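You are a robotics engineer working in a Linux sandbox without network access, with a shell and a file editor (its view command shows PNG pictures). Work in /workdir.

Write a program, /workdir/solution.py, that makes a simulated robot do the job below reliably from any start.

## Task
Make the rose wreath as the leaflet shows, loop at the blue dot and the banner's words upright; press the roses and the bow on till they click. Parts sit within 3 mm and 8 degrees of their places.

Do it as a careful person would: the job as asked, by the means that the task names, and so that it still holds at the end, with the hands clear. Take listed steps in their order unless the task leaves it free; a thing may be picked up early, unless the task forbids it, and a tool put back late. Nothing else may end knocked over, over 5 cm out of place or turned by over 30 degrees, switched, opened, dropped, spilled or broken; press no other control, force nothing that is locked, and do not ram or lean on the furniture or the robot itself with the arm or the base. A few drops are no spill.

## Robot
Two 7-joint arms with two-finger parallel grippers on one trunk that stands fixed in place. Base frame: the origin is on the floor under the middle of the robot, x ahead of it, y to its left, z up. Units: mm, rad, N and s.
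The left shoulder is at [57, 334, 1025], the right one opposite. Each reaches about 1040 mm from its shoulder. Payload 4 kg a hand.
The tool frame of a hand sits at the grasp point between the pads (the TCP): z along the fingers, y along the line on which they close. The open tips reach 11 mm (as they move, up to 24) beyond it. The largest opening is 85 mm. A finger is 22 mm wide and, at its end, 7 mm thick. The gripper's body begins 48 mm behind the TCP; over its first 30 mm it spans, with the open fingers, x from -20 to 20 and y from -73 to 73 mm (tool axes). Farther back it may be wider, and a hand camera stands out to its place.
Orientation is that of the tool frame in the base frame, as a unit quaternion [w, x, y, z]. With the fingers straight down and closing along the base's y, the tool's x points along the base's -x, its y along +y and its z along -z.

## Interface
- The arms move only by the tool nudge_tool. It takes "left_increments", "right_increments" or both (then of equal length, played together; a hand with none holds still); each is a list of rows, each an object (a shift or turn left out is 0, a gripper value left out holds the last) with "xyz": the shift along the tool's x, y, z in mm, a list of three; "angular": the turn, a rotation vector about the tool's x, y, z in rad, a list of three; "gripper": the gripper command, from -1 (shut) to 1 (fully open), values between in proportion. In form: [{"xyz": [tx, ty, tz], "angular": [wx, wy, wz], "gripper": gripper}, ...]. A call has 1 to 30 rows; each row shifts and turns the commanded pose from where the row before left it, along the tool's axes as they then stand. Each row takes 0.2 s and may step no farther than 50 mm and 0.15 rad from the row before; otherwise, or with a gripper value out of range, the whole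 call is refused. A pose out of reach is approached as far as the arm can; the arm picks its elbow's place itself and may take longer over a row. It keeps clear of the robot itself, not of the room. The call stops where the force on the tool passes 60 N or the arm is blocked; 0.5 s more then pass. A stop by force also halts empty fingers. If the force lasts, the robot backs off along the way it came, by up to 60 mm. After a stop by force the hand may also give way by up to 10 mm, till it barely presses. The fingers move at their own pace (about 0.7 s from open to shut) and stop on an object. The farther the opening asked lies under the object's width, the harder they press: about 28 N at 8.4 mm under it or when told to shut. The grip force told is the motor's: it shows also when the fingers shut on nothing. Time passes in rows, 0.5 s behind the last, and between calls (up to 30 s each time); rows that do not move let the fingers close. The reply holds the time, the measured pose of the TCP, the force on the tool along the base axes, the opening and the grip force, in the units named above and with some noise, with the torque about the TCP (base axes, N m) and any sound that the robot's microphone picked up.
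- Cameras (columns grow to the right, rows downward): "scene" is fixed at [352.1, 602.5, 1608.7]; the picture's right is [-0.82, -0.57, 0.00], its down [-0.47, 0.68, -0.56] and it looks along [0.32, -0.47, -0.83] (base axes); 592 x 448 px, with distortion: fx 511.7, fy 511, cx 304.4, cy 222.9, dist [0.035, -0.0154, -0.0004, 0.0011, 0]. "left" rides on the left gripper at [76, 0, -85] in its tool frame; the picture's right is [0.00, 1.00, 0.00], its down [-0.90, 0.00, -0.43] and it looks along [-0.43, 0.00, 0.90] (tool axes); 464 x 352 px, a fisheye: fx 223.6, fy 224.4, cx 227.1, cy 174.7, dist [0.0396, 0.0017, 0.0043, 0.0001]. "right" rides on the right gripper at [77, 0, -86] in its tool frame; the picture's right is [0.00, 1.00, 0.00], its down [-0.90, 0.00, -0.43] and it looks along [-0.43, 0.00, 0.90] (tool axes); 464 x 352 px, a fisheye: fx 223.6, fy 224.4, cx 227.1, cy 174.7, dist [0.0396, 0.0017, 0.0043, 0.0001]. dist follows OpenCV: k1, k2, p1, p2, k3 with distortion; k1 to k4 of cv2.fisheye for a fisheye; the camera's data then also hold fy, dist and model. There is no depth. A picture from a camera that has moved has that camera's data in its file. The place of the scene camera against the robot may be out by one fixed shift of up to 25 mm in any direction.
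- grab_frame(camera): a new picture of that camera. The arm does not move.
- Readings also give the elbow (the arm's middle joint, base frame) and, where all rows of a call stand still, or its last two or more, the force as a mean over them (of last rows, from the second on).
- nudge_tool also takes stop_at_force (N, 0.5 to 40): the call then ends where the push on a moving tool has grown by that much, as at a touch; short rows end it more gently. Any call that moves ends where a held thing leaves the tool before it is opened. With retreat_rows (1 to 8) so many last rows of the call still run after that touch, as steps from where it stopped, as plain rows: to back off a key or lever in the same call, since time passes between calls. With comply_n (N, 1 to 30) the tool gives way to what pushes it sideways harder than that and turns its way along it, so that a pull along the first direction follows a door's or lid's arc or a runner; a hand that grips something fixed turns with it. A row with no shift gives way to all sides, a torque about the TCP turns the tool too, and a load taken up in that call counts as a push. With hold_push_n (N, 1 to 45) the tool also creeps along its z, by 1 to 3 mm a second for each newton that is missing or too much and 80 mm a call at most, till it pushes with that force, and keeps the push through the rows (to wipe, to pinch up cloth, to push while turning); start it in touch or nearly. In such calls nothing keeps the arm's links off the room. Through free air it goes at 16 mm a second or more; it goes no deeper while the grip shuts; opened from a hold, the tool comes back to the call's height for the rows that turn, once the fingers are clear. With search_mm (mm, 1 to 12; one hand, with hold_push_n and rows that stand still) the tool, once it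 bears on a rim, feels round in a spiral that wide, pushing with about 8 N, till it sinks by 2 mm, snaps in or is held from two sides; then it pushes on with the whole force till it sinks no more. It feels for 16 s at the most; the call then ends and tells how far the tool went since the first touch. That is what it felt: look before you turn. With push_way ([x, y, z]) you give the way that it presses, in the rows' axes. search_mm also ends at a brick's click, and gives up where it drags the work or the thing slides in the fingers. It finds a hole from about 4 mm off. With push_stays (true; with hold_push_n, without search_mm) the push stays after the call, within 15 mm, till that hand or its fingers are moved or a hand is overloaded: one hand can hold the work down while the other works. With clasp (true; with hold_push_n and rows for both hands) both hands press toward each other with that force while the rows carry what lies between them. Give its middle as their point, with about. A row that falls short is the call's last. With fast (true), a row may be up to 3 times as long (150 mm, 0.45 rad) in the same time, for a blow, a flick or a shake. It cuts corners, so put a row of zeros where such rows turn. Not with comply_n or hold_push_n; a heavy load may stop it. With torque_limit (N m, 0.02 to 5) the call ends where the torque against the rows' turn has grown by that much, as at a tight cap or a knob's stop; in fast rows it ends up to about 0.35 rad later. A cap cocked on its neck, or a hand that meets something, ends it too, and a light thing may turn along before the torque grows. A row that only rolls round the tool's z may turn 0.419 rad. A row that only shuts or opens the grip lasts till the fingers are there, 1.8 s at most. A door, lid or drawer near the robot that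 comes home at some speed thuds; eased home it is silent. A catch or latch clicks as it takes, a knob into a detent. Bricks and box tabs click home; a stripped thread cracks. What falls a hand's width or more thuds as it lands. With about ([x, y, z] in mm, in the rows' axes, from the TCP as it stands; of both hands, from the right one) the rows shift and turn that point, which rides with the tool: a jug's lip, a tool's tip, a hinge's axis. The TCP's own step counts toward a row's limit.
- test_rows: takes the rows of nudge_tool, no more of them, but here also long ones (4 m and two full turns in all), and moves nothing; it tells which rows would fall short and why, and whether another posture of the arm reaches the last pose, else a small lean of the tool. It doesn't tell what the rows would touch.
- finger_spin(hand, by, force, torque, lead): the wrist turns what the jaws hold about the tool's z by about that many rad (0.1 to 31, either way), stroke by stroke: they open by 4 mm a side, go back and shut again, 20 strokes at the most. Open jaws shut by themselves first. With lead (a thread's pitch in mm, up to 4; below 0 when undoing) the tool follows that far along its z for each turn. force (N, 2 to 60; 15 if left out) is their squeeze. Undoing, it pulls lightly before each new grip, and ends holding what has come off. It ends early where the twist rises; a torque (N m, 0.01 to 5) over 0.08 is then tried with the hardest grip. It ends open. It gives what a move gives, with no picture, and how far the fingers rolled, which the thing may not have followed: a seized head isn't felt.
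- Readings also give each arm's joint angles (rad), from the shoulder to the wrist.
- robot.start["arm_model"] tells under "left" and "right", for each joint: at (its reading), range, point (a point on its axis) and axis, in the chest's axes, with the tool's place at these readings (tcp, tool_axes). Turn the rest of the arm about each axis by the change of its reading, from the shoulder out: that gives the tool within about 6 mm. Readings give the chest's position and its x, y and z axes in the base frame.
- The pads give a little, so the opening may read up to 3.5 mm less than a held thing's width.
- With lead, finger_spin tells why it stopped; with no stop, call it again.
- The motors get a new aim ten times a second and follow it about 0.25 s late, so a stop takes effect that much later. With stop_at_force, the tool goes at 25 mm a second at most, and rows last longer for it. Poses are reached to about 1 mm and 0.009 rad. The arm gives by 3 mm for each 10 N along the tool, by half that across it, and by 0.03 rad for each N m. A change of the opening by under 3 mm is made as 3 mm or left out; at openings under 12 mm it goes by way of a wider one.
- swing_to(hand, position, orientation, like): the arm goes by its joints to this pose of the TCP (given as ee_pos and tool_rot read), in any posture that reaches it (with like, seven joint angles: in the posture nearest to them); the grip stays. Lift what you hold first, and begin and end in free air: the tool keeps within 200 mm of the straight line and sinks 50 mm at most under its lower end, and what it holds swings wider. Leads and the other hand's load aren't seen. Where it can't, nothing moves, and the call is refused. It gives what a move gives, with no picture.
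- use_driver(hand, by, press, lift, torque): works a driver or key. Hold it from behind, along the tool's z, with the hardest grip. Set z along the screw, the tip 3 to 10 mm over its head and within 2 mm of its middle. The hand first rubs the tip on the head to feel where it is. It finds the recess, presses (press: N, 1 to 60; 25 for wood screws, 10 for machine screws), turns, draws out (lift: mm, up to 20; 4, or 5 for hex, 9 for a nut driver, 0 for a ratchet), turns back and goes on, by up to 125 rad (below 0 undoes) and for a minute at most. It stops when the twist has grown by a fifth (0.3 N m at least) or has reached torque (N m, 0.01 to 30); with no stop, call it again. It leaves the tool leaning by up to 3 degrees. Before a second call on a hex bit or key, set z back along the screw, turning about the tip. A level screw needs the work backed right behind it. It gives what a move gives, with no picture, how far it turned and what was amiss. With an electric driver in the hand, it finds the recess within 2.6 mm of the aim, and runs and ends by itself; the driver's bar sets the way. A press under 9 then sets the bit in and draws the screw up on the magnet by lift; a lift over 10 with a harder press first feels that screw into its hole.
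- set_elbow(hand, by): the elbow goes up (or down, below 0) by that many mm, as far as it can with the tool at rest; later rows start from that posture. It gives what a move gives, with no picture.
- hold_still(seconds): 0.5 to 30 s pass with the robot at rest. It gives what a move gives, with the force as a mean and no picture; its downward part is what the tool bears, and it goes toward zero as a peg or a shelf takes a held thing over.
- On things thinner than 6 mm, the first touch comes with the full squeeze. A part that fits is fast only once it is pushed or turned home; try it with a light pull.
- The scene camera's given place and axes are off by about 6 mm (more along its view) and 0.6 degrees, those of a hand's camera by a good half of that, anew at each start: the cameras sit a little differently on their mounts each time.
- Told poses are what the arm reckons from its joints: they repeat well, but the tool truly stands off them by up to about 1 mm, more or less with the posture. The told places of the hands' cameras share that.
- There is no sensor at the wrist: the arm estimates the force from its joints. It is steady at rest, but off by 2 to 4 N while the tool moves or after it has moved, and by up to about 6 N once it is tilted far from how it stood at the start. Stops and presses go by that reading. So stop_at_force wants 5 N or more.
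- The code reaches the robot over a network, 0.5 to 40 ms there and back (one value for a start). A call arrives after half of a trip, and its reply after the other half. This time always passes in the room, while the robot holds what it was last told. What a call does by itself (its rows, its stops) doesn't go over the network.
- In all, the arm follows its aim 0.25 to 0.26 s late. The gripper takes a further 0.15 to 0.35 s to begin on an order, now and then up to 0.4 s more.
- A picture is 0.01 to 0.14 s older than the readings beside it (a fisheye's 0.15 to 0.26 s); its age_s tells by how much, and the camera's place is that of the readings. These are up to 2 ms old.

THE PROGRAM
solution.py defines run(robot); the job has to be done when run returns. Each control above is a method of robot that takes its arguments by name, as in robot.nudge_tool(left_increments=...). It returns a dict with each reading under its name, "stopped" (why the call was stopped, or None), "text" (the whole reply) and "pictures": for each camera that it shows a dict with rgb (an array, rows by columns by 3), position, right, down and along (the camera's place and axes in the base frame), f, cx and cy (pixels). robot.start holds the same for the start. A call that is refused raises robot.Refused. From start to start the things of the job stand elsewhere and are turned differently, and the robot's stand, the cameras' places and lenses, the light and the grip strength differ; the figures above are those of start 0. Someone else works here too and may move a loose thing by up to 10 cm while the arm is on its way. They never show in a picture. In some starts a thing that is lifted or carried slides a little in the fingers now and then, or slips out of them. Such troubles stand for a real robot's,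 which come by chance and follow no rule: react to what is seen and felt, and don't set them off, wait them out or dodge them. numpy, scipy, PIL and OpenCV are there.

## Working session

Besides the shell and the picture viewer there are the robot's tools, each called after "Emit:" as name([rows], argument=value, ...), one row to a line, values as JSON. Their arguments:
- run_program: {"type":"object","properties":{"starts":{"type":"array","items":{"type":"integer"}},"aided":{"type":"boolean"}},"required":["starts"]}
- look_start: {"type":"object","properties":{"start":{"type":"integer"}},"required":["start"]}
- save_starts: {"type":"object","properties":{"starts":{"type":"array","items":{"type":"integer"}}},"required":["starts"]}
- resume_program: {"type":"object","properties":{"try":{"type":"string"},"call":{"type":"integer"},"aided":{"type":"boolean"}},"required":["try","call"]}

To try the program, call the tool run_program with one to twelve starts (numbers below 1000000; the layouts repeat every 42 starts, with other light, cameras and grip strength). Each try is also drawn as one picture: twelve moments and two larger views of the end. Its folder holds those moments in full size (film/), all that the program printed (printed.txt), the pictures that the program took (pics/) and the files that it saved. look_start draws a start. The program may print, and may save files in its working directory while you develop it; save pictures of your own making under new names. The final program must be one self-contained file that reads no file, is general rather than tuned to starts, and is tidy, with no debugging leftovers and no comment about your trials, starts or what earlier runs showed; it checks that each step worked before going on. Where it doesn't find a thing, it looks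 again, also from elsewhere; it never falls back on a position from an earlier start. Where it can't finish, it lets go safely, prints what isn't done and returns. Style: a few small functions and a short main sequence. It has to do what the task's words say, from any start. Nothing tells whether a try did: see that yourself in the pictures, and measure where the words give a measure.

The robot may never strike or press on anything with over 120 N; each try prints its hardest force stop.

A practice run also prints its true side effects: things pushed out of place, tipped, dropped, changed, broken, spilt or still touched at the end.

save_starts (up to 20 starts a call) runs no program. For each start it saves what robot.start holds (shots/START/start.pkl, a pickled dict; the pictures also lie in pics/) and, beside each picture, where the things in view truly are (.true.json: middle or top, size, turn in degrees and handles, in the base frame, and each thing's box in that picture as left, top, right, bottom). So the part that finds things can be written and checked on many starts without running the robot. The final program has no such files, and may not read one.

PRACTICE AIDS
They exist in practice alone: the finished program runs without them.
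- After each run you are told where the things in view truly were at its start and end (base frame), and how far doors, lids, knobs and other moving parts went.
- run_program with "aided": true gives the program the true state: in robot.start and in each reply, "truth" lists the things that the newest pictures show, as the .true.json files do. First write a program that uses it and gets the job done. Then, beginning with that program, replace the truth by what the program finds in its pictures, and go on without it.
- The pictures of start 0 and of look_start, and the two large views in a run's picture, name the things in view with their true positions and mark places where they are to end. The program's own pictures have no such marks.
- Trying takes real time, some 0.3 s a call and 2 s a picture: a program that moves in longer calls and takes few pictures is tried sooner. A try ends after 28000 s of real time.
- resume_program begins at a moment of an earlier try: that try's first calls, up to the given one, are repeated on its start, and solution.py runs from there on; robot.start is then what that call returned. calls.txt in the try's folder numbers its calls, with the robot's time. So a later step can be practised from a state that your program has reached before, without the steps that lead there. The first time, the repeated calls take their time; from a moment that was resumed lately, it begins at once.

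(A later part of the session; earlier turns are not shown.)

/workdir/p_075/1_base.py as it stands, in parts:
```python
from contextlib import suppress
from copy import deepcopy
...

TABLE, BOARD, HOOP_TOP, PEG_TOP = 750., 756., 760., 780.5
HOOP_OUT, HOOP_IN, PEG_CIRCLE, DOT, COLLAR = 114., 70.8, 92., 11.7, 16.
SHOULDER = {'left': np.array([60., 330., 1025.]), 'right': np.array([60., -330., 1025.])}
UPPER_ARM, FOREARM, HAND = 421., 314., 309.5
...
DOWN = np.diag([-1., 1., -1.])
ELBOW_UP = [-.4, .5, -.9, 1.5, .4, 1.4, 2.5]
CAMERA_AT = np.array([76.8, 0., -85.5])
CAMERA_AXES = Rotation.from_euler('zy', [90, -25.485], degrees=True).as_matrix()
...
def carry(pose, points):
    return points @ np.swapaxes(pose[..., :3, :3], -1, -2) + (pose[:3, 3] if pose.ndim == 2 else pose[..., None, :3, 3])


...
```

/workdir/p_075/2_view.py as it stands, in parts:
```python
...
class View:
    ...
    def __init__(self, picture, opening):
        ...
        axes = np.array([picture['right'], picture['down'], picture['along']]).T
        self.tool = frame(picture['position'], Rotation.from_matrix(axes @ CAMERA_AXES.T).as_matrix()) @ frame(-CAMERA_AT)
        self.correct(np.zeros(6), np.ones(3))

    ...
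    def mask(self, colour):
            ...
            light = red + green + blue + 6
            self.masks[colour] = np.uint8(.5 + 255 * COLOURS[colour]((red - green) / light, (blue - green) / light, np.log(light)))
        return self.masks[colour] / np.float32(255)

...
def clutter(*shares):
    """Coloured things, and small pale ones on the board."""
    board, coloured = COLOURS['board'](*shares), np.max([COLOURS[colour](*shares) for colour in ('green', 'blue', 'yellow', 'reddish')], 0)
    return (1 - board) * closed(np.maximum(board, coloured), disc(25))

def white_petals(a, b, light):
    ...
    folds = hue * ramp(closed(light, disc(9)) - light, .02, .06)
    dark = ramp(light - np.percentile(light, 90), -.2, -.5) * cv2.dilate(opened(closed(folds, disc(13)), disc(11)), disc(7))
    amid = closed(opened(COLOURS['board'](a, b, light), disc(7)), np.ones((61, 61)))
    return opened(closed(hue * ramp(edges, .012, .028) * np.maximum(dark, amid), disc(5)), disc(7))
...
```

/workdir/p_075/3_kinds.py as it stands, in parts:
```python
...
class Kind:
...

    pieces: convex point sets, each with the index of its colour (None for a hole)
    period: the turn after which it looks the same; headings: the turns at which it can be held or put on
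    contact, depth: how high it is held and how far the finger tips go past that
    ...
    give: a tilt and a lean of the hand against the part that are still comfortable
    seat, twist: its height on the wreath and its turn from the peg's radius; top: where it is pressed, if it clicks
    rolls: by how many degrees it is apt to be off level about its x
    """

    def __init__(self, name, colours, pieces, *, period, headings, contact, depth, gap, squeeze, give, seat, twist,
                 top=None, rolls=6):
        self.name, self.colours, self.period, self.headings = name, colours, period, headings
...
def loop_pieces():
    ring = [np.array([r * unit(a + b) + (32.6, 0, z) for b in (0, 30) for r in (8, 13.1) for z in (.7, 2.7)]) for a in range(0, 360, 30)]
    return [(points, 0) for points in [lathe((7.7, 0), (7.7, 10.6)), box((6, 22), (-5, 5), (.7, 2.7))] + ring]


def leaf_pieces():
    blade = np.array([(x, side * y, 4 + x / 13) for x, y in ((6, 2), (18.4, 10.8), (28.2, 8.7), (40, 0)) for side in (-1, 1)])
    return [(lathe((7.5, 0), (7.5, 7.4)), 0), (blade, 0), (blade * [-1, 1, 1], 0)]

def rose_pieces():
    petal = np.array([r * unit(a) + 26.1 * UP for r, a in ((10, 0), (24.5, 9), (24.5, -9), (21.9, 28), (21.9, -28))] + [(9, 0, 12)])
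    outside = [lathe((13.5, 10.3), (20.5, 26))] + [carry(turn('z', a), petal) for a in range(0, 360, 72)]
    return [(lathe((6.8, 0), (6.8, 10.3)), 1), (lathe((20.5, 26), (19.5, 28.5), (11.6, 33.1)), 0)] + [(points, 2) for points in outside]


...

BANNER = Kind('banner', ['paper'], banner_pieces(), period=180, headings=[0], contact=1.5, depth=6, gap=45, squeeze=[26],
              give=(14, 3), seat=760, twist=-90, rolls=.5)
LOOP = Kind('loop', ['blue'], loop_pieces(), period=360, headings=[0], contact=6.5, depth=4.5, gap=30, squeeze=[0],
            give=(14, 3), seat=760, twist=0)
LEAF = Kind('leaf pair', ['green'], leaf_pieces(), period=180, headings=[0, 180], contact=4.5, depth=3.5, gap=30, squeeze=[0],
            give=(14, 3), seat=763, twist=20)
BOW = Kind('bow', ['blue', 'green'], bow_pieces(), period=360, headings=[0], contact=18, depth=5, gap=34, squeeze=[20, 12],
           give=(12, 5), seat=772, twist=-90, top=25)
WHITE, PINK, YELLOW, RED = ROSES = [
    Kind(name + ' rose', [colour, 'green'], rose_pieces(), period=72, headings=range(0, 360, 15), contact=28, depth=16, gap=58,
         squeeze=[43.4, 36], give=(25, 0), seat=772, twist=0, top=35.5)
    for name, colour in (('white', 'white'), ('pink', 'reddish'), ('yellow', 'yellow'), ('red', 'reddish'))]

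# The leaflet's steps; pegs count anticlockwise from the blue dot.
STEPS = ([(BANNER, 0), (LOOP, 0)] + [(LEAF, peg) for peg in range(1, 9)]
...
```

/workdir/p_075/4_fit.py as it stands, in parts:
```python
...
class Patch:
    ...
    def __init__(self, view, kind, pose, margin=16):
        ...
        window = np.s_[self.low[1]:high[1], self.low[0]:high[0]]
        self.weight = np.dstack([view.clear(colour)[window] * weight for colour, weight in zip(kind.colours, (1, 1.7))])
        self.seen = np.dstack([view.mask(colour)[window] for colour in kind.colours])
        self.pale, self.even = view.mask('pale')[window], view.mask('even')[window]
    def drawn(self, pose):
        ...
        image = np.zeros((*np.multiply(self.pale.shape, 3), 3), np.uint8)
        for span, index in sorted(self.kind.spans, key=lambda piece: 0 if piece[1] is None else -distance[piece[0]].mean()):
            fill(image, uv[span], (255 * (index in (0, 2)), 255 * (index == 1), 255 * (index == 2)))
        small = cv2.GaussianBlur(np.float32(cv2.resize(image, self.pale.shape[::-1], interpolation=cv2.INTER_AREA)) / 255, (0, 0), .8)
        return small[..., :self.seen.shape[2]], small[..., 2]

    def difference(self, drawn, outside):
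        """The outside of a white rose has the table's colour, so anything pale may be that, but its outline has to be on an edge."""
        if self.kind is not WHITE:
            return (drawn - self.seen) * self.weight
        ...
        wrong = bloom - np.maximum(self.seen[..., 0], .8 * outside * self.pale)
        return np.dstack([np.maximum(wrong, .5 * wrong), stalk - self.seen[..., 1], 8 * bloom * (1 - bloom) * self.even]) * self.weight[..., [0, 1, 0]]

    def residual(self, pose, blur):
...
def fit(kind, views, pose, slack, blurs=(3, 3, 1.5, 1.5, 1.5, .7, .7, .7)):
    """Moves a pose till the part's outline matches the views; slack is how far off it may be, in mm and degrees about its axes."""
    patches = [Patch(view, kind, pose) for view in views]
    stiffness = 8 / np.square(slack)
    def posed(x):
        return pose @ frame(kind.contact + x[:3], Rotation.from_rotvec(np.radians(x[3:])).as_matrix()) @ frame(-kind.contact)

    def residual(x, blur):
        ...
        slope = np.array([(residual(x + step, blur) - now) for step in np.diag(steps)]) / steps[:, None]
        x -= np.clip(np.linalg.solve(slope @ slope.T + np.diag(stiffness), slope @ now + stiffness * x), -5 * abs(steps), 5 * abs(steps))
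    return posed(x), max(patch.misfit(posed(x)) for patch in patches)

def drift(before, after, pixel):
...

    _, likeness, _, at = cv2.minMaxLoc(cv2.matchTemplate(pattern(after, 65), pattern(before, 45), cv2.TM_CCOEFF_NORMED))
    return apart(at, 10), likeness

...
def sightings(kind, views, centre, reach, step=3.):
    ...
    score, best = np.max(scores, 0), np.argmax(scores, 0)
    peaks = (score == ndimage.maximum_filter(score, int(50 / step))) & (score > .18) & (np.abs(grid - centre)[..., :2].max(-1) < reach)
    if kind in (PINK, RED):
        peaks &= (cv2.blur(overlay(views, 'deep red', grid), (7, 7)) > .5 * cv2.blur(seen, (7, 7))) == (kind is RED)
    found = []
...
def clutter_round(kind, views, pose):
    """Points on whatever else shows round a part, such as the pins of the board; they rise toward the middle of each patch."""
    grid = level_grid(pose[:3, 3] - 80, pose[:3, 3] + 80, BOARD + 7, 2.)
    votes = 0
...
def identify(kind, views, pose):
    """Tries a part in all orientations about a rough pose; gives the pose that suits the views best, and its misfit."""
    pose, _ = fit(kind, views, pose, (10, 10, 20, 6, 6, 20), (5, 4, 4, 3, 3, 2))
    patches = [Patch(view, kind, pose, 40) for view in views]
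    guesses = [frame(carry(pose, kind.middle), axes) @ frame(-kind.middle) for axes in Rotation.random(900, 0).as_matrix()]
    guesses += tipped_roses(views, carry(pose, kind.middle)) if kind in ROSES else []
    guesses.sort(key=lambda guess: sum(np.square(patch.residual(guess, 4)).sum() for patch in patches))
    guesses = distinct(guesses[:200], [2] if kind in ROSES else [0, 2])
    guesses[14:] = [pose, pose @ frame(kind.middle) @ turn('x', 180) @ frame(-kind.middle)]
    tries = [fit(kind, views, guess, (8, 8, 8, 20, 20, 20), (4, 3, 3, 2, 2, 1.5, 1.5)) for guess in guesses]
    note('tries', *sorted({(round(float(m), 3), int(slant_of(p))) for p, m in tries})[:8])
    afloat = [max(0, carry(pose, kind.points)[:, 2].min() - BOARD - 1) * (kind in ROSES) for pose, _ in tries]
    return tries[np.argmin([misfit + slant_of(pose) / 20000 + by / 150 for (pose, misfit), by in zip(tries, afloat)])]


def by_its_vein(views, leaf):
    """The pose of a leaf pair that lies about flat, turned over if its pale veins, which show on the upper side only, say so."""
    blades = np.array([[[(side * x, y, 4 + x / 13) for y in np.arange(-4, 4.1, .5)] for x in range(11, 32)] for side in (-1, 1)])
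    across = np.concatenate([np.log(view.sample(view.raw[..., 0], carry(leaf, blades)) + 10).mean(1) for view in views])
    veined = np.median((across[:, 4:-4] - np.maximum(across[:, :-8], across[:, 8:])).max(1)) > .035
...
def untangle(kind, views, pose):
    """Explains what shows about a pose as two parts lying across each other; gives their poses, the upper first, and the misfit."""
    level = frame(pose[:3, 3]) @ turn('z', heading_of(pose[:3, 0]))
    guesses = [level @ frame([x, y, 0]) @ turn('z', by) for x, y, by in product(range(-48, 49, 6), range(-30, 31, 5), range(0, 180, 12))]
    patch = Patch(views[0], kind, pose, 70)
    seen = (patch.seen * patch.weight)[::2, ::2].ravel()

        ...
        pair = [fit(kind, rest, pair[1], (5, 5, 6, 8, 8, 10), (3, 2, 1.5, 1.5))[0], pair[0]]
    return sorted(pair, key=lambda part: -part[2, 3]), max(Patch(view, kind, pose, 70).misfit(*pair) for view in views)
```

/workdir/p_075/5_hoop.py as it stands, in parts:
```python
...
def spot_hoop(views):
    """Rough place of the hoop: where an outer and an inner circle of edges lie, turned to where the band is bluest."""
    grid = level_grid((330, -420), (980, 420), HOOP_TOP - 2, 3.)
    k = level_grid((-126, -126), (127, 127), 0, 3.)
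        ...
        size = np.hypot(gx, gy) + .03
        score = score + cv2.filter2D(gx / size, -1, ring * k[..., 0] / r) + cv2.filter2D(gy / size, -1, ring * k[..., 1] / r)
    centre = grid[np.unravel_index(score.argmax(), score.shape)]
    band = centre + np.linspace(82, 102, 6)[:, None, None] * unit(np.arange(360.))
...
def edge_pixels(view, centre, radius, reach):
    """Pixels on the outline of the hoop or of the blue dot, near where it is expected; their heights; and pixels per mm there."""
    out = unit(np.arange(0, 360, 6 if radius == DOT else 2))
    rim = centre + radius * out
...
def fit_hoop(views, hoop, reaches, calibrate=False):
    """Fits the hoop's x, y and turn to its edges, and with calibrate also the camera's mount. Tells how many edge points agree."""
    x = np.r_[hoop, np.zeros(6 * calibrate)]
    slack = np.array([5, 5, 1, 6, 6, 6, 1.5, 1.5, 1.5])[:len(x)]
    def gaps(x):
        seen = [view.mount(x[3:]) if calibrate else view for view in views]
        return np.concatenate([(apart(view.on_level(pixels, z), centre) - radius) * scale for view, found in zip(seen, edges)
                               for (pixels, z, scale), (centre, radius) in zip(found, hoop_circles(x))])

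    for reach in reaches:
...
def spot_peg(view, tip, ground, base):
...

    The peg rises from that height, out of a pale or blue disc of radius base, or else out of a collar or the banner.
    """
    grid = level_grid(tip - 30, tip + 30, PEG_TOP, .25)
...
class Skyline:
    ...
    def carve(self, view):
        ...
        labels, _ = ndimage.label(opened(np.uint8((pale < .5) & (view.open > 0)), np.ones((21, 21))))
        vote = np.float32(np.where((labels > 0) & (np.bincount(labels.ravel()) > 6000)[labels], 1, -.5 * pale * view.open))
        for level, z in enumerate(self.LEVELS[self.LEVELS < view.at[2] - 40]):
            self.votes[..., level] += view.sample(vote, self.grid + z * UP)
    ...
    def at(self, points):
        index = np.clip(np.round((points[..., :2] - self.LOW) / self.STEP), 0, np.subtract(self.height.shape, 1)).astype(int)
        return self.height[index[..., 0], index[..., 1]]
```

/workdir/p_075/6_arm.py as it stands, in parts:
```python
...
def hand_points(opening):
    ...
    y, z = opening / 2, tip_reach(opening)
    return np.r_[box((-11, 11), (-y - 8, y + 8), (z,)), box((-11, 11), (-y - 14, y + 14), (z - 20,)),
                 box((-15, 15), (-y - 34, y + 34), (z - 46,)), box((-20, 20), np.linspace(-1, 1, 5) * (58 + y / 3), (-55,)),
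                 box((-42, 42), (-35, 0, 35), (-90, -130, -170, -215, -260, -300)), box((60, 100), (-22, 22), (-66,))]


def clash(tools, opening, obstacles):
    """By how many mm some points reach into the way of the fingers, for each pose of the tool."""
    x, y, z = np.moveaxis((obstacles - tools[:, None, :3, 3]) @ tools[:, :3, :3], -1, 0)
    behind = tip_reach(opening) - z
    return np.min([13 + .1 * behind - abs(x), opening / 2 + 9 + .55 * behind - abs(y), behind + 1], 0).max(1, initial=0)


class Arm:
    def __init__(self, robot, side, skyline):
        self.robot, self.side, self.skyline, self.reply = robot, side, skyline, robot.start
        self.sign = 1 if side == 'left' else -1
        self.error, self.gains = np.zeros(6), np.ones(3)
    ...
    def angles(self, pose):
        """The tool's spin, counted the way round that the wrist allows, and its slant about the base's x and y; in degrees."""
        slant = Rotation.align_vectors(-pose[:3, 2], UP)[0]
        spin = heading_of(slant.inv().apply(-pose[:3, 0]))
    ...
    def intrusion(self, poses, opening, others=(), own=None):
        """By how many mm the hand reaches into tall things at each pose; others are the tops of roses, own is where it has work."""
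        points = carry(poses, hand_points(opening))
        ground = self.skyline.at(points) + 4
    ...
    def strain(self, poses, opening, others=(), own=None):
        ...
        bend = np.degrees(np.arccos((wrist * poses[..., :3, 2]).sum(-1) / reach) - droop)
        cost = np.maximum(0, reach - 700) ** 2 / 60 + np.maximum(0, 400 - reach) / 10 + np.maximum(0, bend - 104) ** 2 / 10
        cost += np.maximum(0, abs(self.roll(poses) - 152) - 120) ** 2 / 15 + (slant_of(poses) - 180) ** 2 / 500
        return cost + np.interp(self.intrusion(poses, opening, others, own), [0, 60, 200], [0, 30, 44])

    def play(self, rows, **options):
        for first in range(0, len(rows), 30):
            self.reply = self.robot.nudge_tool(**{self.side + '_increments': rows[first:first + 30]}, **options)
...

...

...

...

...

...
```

```bash
cd /workdir; cat > tidy1.py <<'E'
from ed import *
sub(B,'from contextlib import suppress','''"""Makes the rose wreath: banner, loop, leaf pairs, roses and bow go onto the hoop's pegs in the leaflet's order.

The hand cameras find the hoop and each part, by matching outlines of their shapes to the colours in the pictures.
The left hand puts on the flat parts, the right hand those that click. Every part is checked in the fingers, felt
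onto its peg and checked there; one that has fallen or lies awkwardly is sought again and set upright first.

Lengths are in mm and angles in degrees; poses are 4 x 4 matrices in the base frame.
"""
from contextlib import suppress''',
'''TABLE, BOARD, HOOP_TOP, PEG_TOP = 750., 756., 760., 780.5
HOOP_OUT, HOOP_IN, PEG_CIRCLE, DOT, COLLAR = 114., 70.8, 92., 11.7, 16.
''','''TABLE, BOARD, HOOP_TOP, PEG_TOP = 750., 756., 760., 780.5  # heights
HOOP_OUT, HOOP_IN, PEG_CIRCLE, DOT = 114., 70.8, 92., 11.7  # radii
COLLAR = 16.  # the width of the collar by which the loop and the leaves are held
''',
'''ELBOW_UP = [-.4, .5, -.9, 1.5, .4, 1.4, 2.5]
''','''ELBOW_UP = [-.4, .5, -.9, 1.5, .4, 1.4, 2.5]  # joint angles in rad
''',
'''    return points @ np.swapaxes(pose[..., :3, :3], -1, -2) + (pose[:3, 3] if pose.ndim == 2 else pose[..., None, :3, 3])
''','''    shift = pose[:3, 3] if pose.ndim == 2 else pose[..., None, :3, 3]
    return points @ np.swapaxes(pose[..., :3, :3], -1, -2) + shift
''')
sub(V,'''        self.tool = frame(picture['position'], Rotation.from_matrix(axes @ CAMERA_AXES.T).as_matrix()) @ frame(-CAMERA_AT)
''','''        tool_axes = Rotation.from_matrix(axes @ CAMERA_AXES.T).as_matrix()
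        self.tool = frame(picture['position'], tool_axes) @ frame(-CAMERA_AT)
''',
'''            self.masks[colour] = np.uint8(.5 + 255 * COLOURS[colour]((red - green) / light, (blue - green) / light, np.log(light)))
''','''            share = COLOURS[colour]((red - green) / light, (blue - green) / light, np.log(light))
            self.masks[colour] = np.uint8(.5 + 255 * share)
''',
'''    board, coloured = COLOURS['board'](*shares), np.max([COLOURS[colour](*shares) for colour in ('green', 'blue', 'yellow', 'reddish')], 0)
''','''    board = COLOURS['board'](*shares)
    coloured = np.max([COLOURS[colour](*shares) for colour in ('green', 'blue', 'yellow', 'reddish')], 0)
''',
'''    dark = ramp(light - np.percentile(light, 90), -.2, -.5) * cv2.dilate(opened(closed(folds, disc(13)), disc(11)), disc(7))
''','''    folded = cv2.dilate(opened(closed(folds, disc(13)), disc(11)), disc(7))
    dark = ramp(light - np.percentile(light, 90), -.2, -.5) * folded
''')
sub(K,'''    seat, twist: its height on the wreath and its turn from the peg's radius; top: where it is pressed, if it clicks
''','''    seat, twist: its height on the wreath and its turn from the peg's radius
    top: the height at which it is pressed, if it clicks
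''',
'''    def __init__(self, name, colours, pieces, *, period, headings, contact, depth, gap, squeeze, give, seat, twist,
                 top=None, rolls=6):''','''    def __init__(self, name, colours, pieces, *, period, headings, contact, depth, gap, squeeze, give, seat, twist,
                 top=None, rolls=6):''',
'''    ring = [np.array([r * unit(a + b) + (32.6, 0, z) for b in (0, 30) for r in (8, 13.1) for z in (.7, 2.7)]) for a in range(0, 360, 30)]
''','''    ring = [np.array([r * unit(a + b) + (32.6, 0, z) for b in (0, 30) for r in (8, 13.1) for z in (.7, 2.7)])
            for a in range(0, 360, 30)]
''',
'''    blade = np.array([(x, side * y, 4 + x / 13) for x, y in ((6, 2), (18.4, 10.8), (28.2, 8.7), (40, 0)) for side in (-1, 1)])
''','''    edge = (6, 2), (18.4, 10.8), (28.2, 8.7), (40, 0)
    blade = np.array([(x, side * y, 4 + x / 13) for x, y in edge for side in (-1, 1)])
''',
'''    petal = np.array([r * unit(a) + 26.1 * UP for r, a in ((10, 0), (24.5, 9), (24.5, -9), (21.9, 28), (21.9, -28))] + [(9, 0, 12)])
''','''    edge = (10, 0), (24.5, 9), (24.5, -9), (21.9, 28), (21.9, -28)
    petal = np.array([r * unit(a) + 26.1 * UP for r, a in edge] + [(9, 0, 12)])
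''',
'''    return [(lathe((6.8, 0), (6.8, 10.3)), 1), (lathe((20.5, 26), (19.5, 28.5), (11.6, 33.1)), 0)] + [(points, 2) for points in outside]
''','''    stalk, bloom = lathe((6.8, 0), (6.8, 10.3)), lathe((20.5, 26), (19.5, 28.5), (11.6, 33.1))
    return [(stalk, 1), (bloom, 0)] + [(points, 2) for points in outside]
''',
'''    pieces: convex point sets, each with the index of its colour (None for a hole)
''','''    pieces: convex point sets, each with the index of its colour (2 for the outside of a bloom, None for a hole)
''')
between(K,"BANNER = Kind(","# The leaflet's steps",'''BANNER = Kind('banner', ['paper'], banner_pieces(), period=180, headings=[0], contact=1.5, depth=6,
              gap=45, squeeze=[26], give=(14, 3), seat=760, twist=-90, rolls=.5)
LOOP = Kind('loop', ['blue'], loop_pieces(), period=360, headings=[0], contact=6.5, depth=4.5,
            gap=30, squeeze=[0], give=(14, 3), seat=760, twist=0)
LEAF = Kind('leaf pair', ['green'], leaf_pieces(), period=180, headings=[0, 180], contact=4.5, depth=3.5,
            gap=30, squeeze=[0], give=(14, 3), seat=763, twist=20)
BOW = Kind('bow', ['blue', 'green'], bow_pieces(), period=360, headings=[0], contact=18, depth=5,
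           gap=34, squeeze=[20, 12], give=(12, 5), seat=772, twist=-90, top=25)
WHITE, PINK, YELLOW, RED = ROSES = [
    Kind(name + ' rose', [colour, 'green'], rose_pieces(), period=72, headings=range(0, 360, 15), contact=28, depth=16,
         gap=58, squeeze=[43.4, 36], give=(25, 0), seat=772, twist=0, top=35.5)
    for name, colour in (('white', 'white'), ('pink', 'reddish'), ('yellow', 'yellow'), ('red', 'reddish'))]

''')
sub(F,'''        self.weight = np.dstack([view.clear(colour)[window] * weight for colour, weight in zip(kind.colours, (1, 1.7))])
''','''        self.weight = np.dstack([view.clear(colour)[window] * share for colour, share in zip(kind.colours, (1, 1.7))])
''',
'''        for span, index in sorted(self.kind.spans, key=lambda piece: 0 if piece[1] is None else -distance[piece[0]].mean()):
''','''        far_first = sorted(self.kind.spans, key=lambda piece: 0 if piece[1] is None else -distance[piece[0]].mean())
        for span, index in far_first:
''',
'''        small = cv2.GaussianBlur(np.float32(cv2.resize(image, self.pale.shape[::-1], interpolation=cv2.INTER_AREA)) / 255, (0, 0), .8)
''','''        small = cv2.resize(image, self.pale.shape[::-1], interpolation=cv2.INTER_AREA)
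        small = cv2.GaussianBlur(np.float32(small) / 255, (0, 0), .8)
''',
'''        """The outside of a white rose has the table's colour, so anything pale may be that, but its outline has to be on an edge."""
''','''        """The outside of a white rose has the table's colour: anything pale may be that, if an edge bounds it."""
''',
'''        return np.dstack([np.maximum(wrong, .5 * wrong), stalk - self.seen[..., 1], 8 * bloom * (1 - bloom) * self.even]) * self.weight[..., [0, 1, 0]]
''','''        layers = np.maximum(wrong, .5 * wrong), stalk - self.seen[..., 1], 8 * bloom * (1 - bloom) * self.even
        return np.dstack(layers) * self.weight[..., [0, 1, 0]]
''',
'''    """Moves a pose till the part's outline matches the views; slack is how far off it may be, in mm and degrees about its axes."""
''','''    """Moves a pose till the part's outline matches the views; gives that pose and the misfit.

    slack: how far off the pose may be, along and about the part's own axes
    """
''',
'''        return pose @ frame(kind.contact + x[:3], Rotation.from_rotvec(np.radians(x[3:])).as_matrix()) @ frame(-kind.contact)
''','''        axes = Rotation.from_rotvec(np.radians(x[3:])).as_matrix()
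        return pose @ frame(kind.contact + x[:3], axes) @ frame(-kind.contact)
''',
'''        x -= np.clip(np.linalg.solve(slope @ slope.T + np.diag(stiffness), slope @ now + stiffness * x), -5 * abs(steps), 5 * abs(steps))
''','''        change = np.linalg.solve(slope @ slope.T + np.diag(stiffness), slope @ now + stiffness * x)
        x -= np.clip(change, -5 * abs(steps), 5 * abs(steps))
''',
'''    _, likeness, _, at = cv2.minMaxLoc(cv2.matchTemplate(pattern(after, 65), pattern(before, 45), cv2.TM_CCOEFF_NORMED))
''','''    match = cv2.matchTemplate(pattern(after, 65), pattern(before, 45), cv2.TM_CCOEFF_NORMED)
    _, likeness, _, at = cv2.minMaxLoc(match)
''',
'''    peaks = (score == ndimage.maximum_filter(score, int(50 / step))) & (score > .18) & (np.abs(grid - centre)[..., :2].max(-1) < reach)
''','''    peaks = (score == ndimage.maximum_filter(score, int(50 / step))) & (score > .18)
    peaks &= np.abs(grid - centre)[..., :2].max(-1) < reach
''',
'''    """Points on whatever else shows round a part, such as the pins of the board; they rise toward the middle of each patch."""
''','''    """Points on whatever else shows round a part, such as the board's pins; they rise toward each patch's middle."""
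''',
'''    """Tries a part in all orientations about a rough pose; gives the pose that suits the views best, and its misfit."""
''','''    """Tries a part in all orientations about a rough pose; gives the one that suits the views best, and its misfit."""
''',
'''    guesses = [frame(carry(pose, kind.middle), axes) @ frame(-kind.middle) for axes in Rotation.random(900, 0).as_matrix()]
    guesses += tipped_roses(views, carry(pose, kind.middle)) if kind in ROSES else []
''','''    middle = carry(pose, kind.middle)
    guesses = [frame(middle, axes) @ frame(-kind.middle) for axes in Rotation.random(900, 0).as_matrix()]
    guesses += tipped_roses(views, middle) if kind in ROSES else []
''',
'''    tries = [fit(kind, views, guess, (8, 8, 8, 20, 20, 20), (4, 3, 3, 2, 2, 1.5, 1.5)) for guess in guesses]
    note('tries', *sorted({(round(float(m), 3), int(slant_of(p))) for p, m in tries})[:8])
    afloat = [max(0, carry(pose, kind.points)[:, 2].min() - BOARD - 1) * (kind in ROSES) for pose, _ in tries]
    return tries[np.argmin([misfit + slant_of(pose) / 20000 + by / 150 for (pose, misfit), by in zip(tries, afloat)])]
''','''    fits = [fit(kind, views, guess, (8, 8, 8, 20, 20, 20), (4, 3, 3, 2, 2, 1.5, 1.5)) for guess in guesses]
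    note('tries', *sorted({(round(float(m), 3), int(slant_of(p))) for p, m in fits})[:8])
    afloat = [max(0, carry(pose, kind.points)[:, 2].min() - BOARD - 1) * (kind in ROSES) for pose, _ in fits]
    return fits[np.argmin([misfit + slant_of(pose) / 20000 + by / 150 for (pose, misfit), by in zip(fits, afloat)])]
''',
'''    """The pose of a leaf pair that lies about flat, turned over if its pale veins, which show on the upper side only, say so."""
    blades = np.array([[[(side * x, y, 4 + x / 13) for y in np.arange(-4, 4.1, .5)] for x in range(11, 32)] for side in (-1, 1)])
''','''    """The pose of a leaf pair that lies about flat, turned over if need be: its pale veins are on the upper side."""
    blades = np.array([[[(side * x, y, 4 + x / 13) for y in np.arange(-4, 4.1, .5)] for x in range(11, 32)]
                       for side in (-1, 1)])
''',
'''    """Explains what shows about a pose as two parts lying across each other; gives their poses, the upper first, and the misfit."""
''','''    """Explains what shows at a pose as two crossed parts; gives their poses, the upper first, and the misfit."""
''',
'''    guesses = [level @ frame([x, y, 0]) @ turn('z', by) for x, y, by in product(range(-48, 49, 6), range(-30, 31, 5), range(0, 180, 12))]
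''','''    guesses = [level @ frame([x, y, 0]) @ turn('z', by)
               for x, y, by in product(range(-48, 49, 6), range(-30, 31, 5), range(0, 180, 12))]
''',
'''    return sorted(pair, key=lambda part: -part[2, 3]), max(Patch(view, kind, pose, 70).misfit(*pair) for view in views)
''','''    misfit = max(Patch(view, kind, pose, 70).misfit(*pair) for view in views)
    return sorted(pair, key=lambda part: -part[2, 3]), misfit
''')
sub(H,'''    """Rough place of the hoop: where an outer and an inner circle of edges lie, turned to where the band is bluest."""
''','''    """The hoop's rough x, y and turn, from its two circles of edges and the bluest spot on its band; and a score."""
''',
'''        score = score + cv2.filter2D(gx / size, -1, ring * k[..., 0] / r) + cv2.filter2D(gy / size, -1, ring * k[..., 1] / r)
''','''        for axis, slope in enumerate((gx, gy)):
            score = score + cv2.filter2D(slope / size, -1, ring * k[..., axis] / r)
''',
'''    """Pixels on the outline of the hoop or of the blue dot, near where it is expected; their heights; and pixels per mm there."""
''','''    """Pixels on an edge of the hoop or the blue dot, near where it is expected; their heights; pixels per mm there."""
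''',
'''    """Fits the hoop's x, y and turn to its edges, and with calibrate also the camera's mount. Tells how many edge points agree."""
''','''    """Fits the hoop's x, y and turn to its edges, with calibrate also the camera's mount; counts agreeing points."""
''',
'''        return np.concatenate([(apart(view.on_level(pixels, z), centre) - radius) * scale for view, found in zip(seen, edges)
''','''        return np.concatenate([(apart(view.on_level(pixels, z), centre) - radius) * scale
                               for view, found in zip(seen, edges)
''',
'''    The peg rises from that height, out of a pale or blue disc of radius base, or else out of a collar or the banner.
''','''    The peg rises from the height ground, out of a pale or blue disc of radius base, or out of a collar or the banner.
''',
'''        vote = np.float32(np.where((labels > 0) & (np.bincount(labels.ravel()) > 6000)[labels], 1, -.5 * pale * view.open))
''','''        wood = (labels > 0) & (np.bincount(labels.ravel()) > 6000)[labels]
        vote = np.float32(np.where(wood, 1, -.5 * pale * view.open))
''',
'''        index = np.clip(np.round((points[..., :2] - self.LOW) / self.STEP), 0, np.subtract(self.height.shape, 1)).astype(int)
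''','''        index = np.round((points[..., :2] - self.LOW) / self.STEP)
        index = np.clip(index, 0, np.subtract(self.height.shape, 1)).astype(int)
''')
sub(A,'''    return np.r_[box((-11, 11), (-y - 8, y + 8), (z,)), box((-11, 11), (-y - 14, y + 14), (z - 20,)),
                 box((-15, 15), (-y - 34, y + 34), (z - 46,)), box((-20, 20), np.linspace(-1, 1, 5) * (58 + y / 3), (-55,)),
                 box((-42, 42), (-35, 0, 35), (-90, -130, -170, -215, -260, -300)), box((60, 100), (-22, 22), (-66,))]
''','''    return np.r_[box((-11, 11), (-y - 8, y + 8), (z,)),
                 box((-11, 11), (-y - 14, y + 14), (z - 20,)),
                 box((-15, 15), (-y - 34, y + 34), (z - 46,)),
                 box((-20, 20), np.linspace(-1, 1, 5) * (58 + y / 3), (-55,)),
                 box((-42, 42), (-35, 0, 35), (-90, -130, -170, -215, -260, -300)),
                 box((60, 100), (-22, 22), (-66,))]
''',
'''    return np.min([13 + .1 * behind - abs(x), opening / 2 + 9 + .55 * behind - abs(y), behind + 1], 0).max(1, initial=0)
''','''    depths = 13 + .1 * behind - abs(x), opening / 2 + 9 + .55 * behind - abs(y), behind + 1
    return np.min(depths, 0).max(1, initial=0)
''',
'''class Arm:
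''','''class Arm:
    """One arm with its hand and camera, what it holds, and what it has seen of the parts on its side."""

''',
'''        """The tool's spin, counted the way round that the wrist allows, and its slant about the base's x and y; in degrees."""
''','''        """The tool's spin, counted the way round that the wrist allows, and its slant about the base's x and y."""
''',
'''        """By how many mm the hand reaches into tall things at each pose; others are the tops of roses, own is where it has work."""
''','''        """How far the hand reaches into tall things at each pose; others: tops of roses, own: where it has work."""
''',
'''        cost = np.maximum(0, reach - 700) ** 2 / 60 + np.maximum(0, 400 - reach) / 10 + np.maximum(0, bend - 104) ** 2 / 10
''','''        cost = np.maximum(0, reach - 700) ** 2 / 60 + np.maximum(0, 400 - reach) / 10
        cost += np.maximum(0, bend - 104) ** 2 / 10
''',
'''    def play(self, rows, **options):
''','''    def play(self, rows, **options):
        """Runs rows of nudge_tool; tells whether they ran to their end."""
''',
'''        return [frame(x[:3], Rotation.from_rotvec([*x[4:], 0], degrees=True).as_matrix()) @ tool_pose([0, 0, 0], x[3])
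''','''        return [frame(x[:3], Rotation.from_rotvec([*x[4:], 0], degrees=True).as_matrix()) @ tool_pose([0, 0, 0], x[3])
''',
'''        self.pose = frame((.7 * self.pose + .3 * measured)[:3, 3], Rotation.from_rotvec(.3 * turned).as_matrix() @ self.pose[:3, :3])
''','''        axes = Rotation.from_rotvec(.3 * turned).as_matrix() @ self.pose[:3, :3]
        self.pose = frame((.7 * self.pose + .3 * measured)[:3, 3], axes)
''',
'''        """Goes high over a place on its own side by the joints, into the posture from which the wrist turns farthest."""
''','''        """Goes high over a place on its own side by the joints, into the posture where the wrist turns farthest."""
''',
'''            self.reply = self.robot.swing_to(hand=self.side, position=pose[:3, 3].tolist(), orientation=turned.tolist(), like=ELBOW_UP)
''','''            self.reply = self.robot.swing_to(hand=self.side, position=pose[:3, 3].tolist(),
                                             orientation=turned.tolist(), like=ELBOW_UP)
''',
'''        """Poses nearer to the robot by way of which the hand keeps clear of tall things; none if the straight way is clear."""
''','''        """Poses nearer to the robot that take the hand round tall things; none if the straight way is clear."""
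''',
'''        return min(([frame([x - pose[0, 3], 0, 0]) @ pose for pose in (start, end) if pose[0, 3] > x] for x in limits), key=cost, default=[])
''','''        ways = ([frame([x - pose[0, 3], 0, 0]) @ pose for pose in (start, end) if pose[0, 3] > x] for x in limits)
        return min(ways, key=cost, default=[])
''',
'''            return [frame(-max(0, np.linalg.norm(wrist) - 722) * unit(heading_of(wrist))) @ over] if end[2, 3] < height else []
''','''            within_reach = frame(-max(0, np.linalg.norm(wrist) - 722) * unit(heading_of(wrist))) @ over
            return [within_reach] if end[2, 3] < height else []
''',
'''        between = self.detour(up[-1], down[0])
        if between: note('detour', up[-1], down[0], between[0][0, 3])
        self.go(*up[1:], *between, *down)
''','''        self.go(*up[1:], *self.detour(up[-1], down[0]), *down)
''',
'''        if len(forces) > 1: note('faint', *forces)
''','''        note('forces', *forces)
''',
'''        """Feels for a brittle part, each time from wider and a little farther, and grips it firmly only from a light touch."""
''','''        """Feels for a brittle part, each time from wider and a little farther; grips firmly only from a light touch."""
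''',
'''        eyes = [CAMERA_AT + distance * np.array(way) for way in ((ahead, aside, .985), (-.45, aside, .92), (-.45, aside, 1.15))]
''','''        ways = (ahead, aside, .985), (-.45, aside, .92), (-.45, aside, 1.15)
        eyes = [CAMERA_AT + distance * np.array(way) for way in ways]
''')
E
python tidy1.py; for f in p/[1-6]*.py; do awk -v f=$f 'length>120{print f":"NR": "$0}' $f; done; grep -n "forces\|faint" st.py t66.py | head
```

```text
(no output)
```

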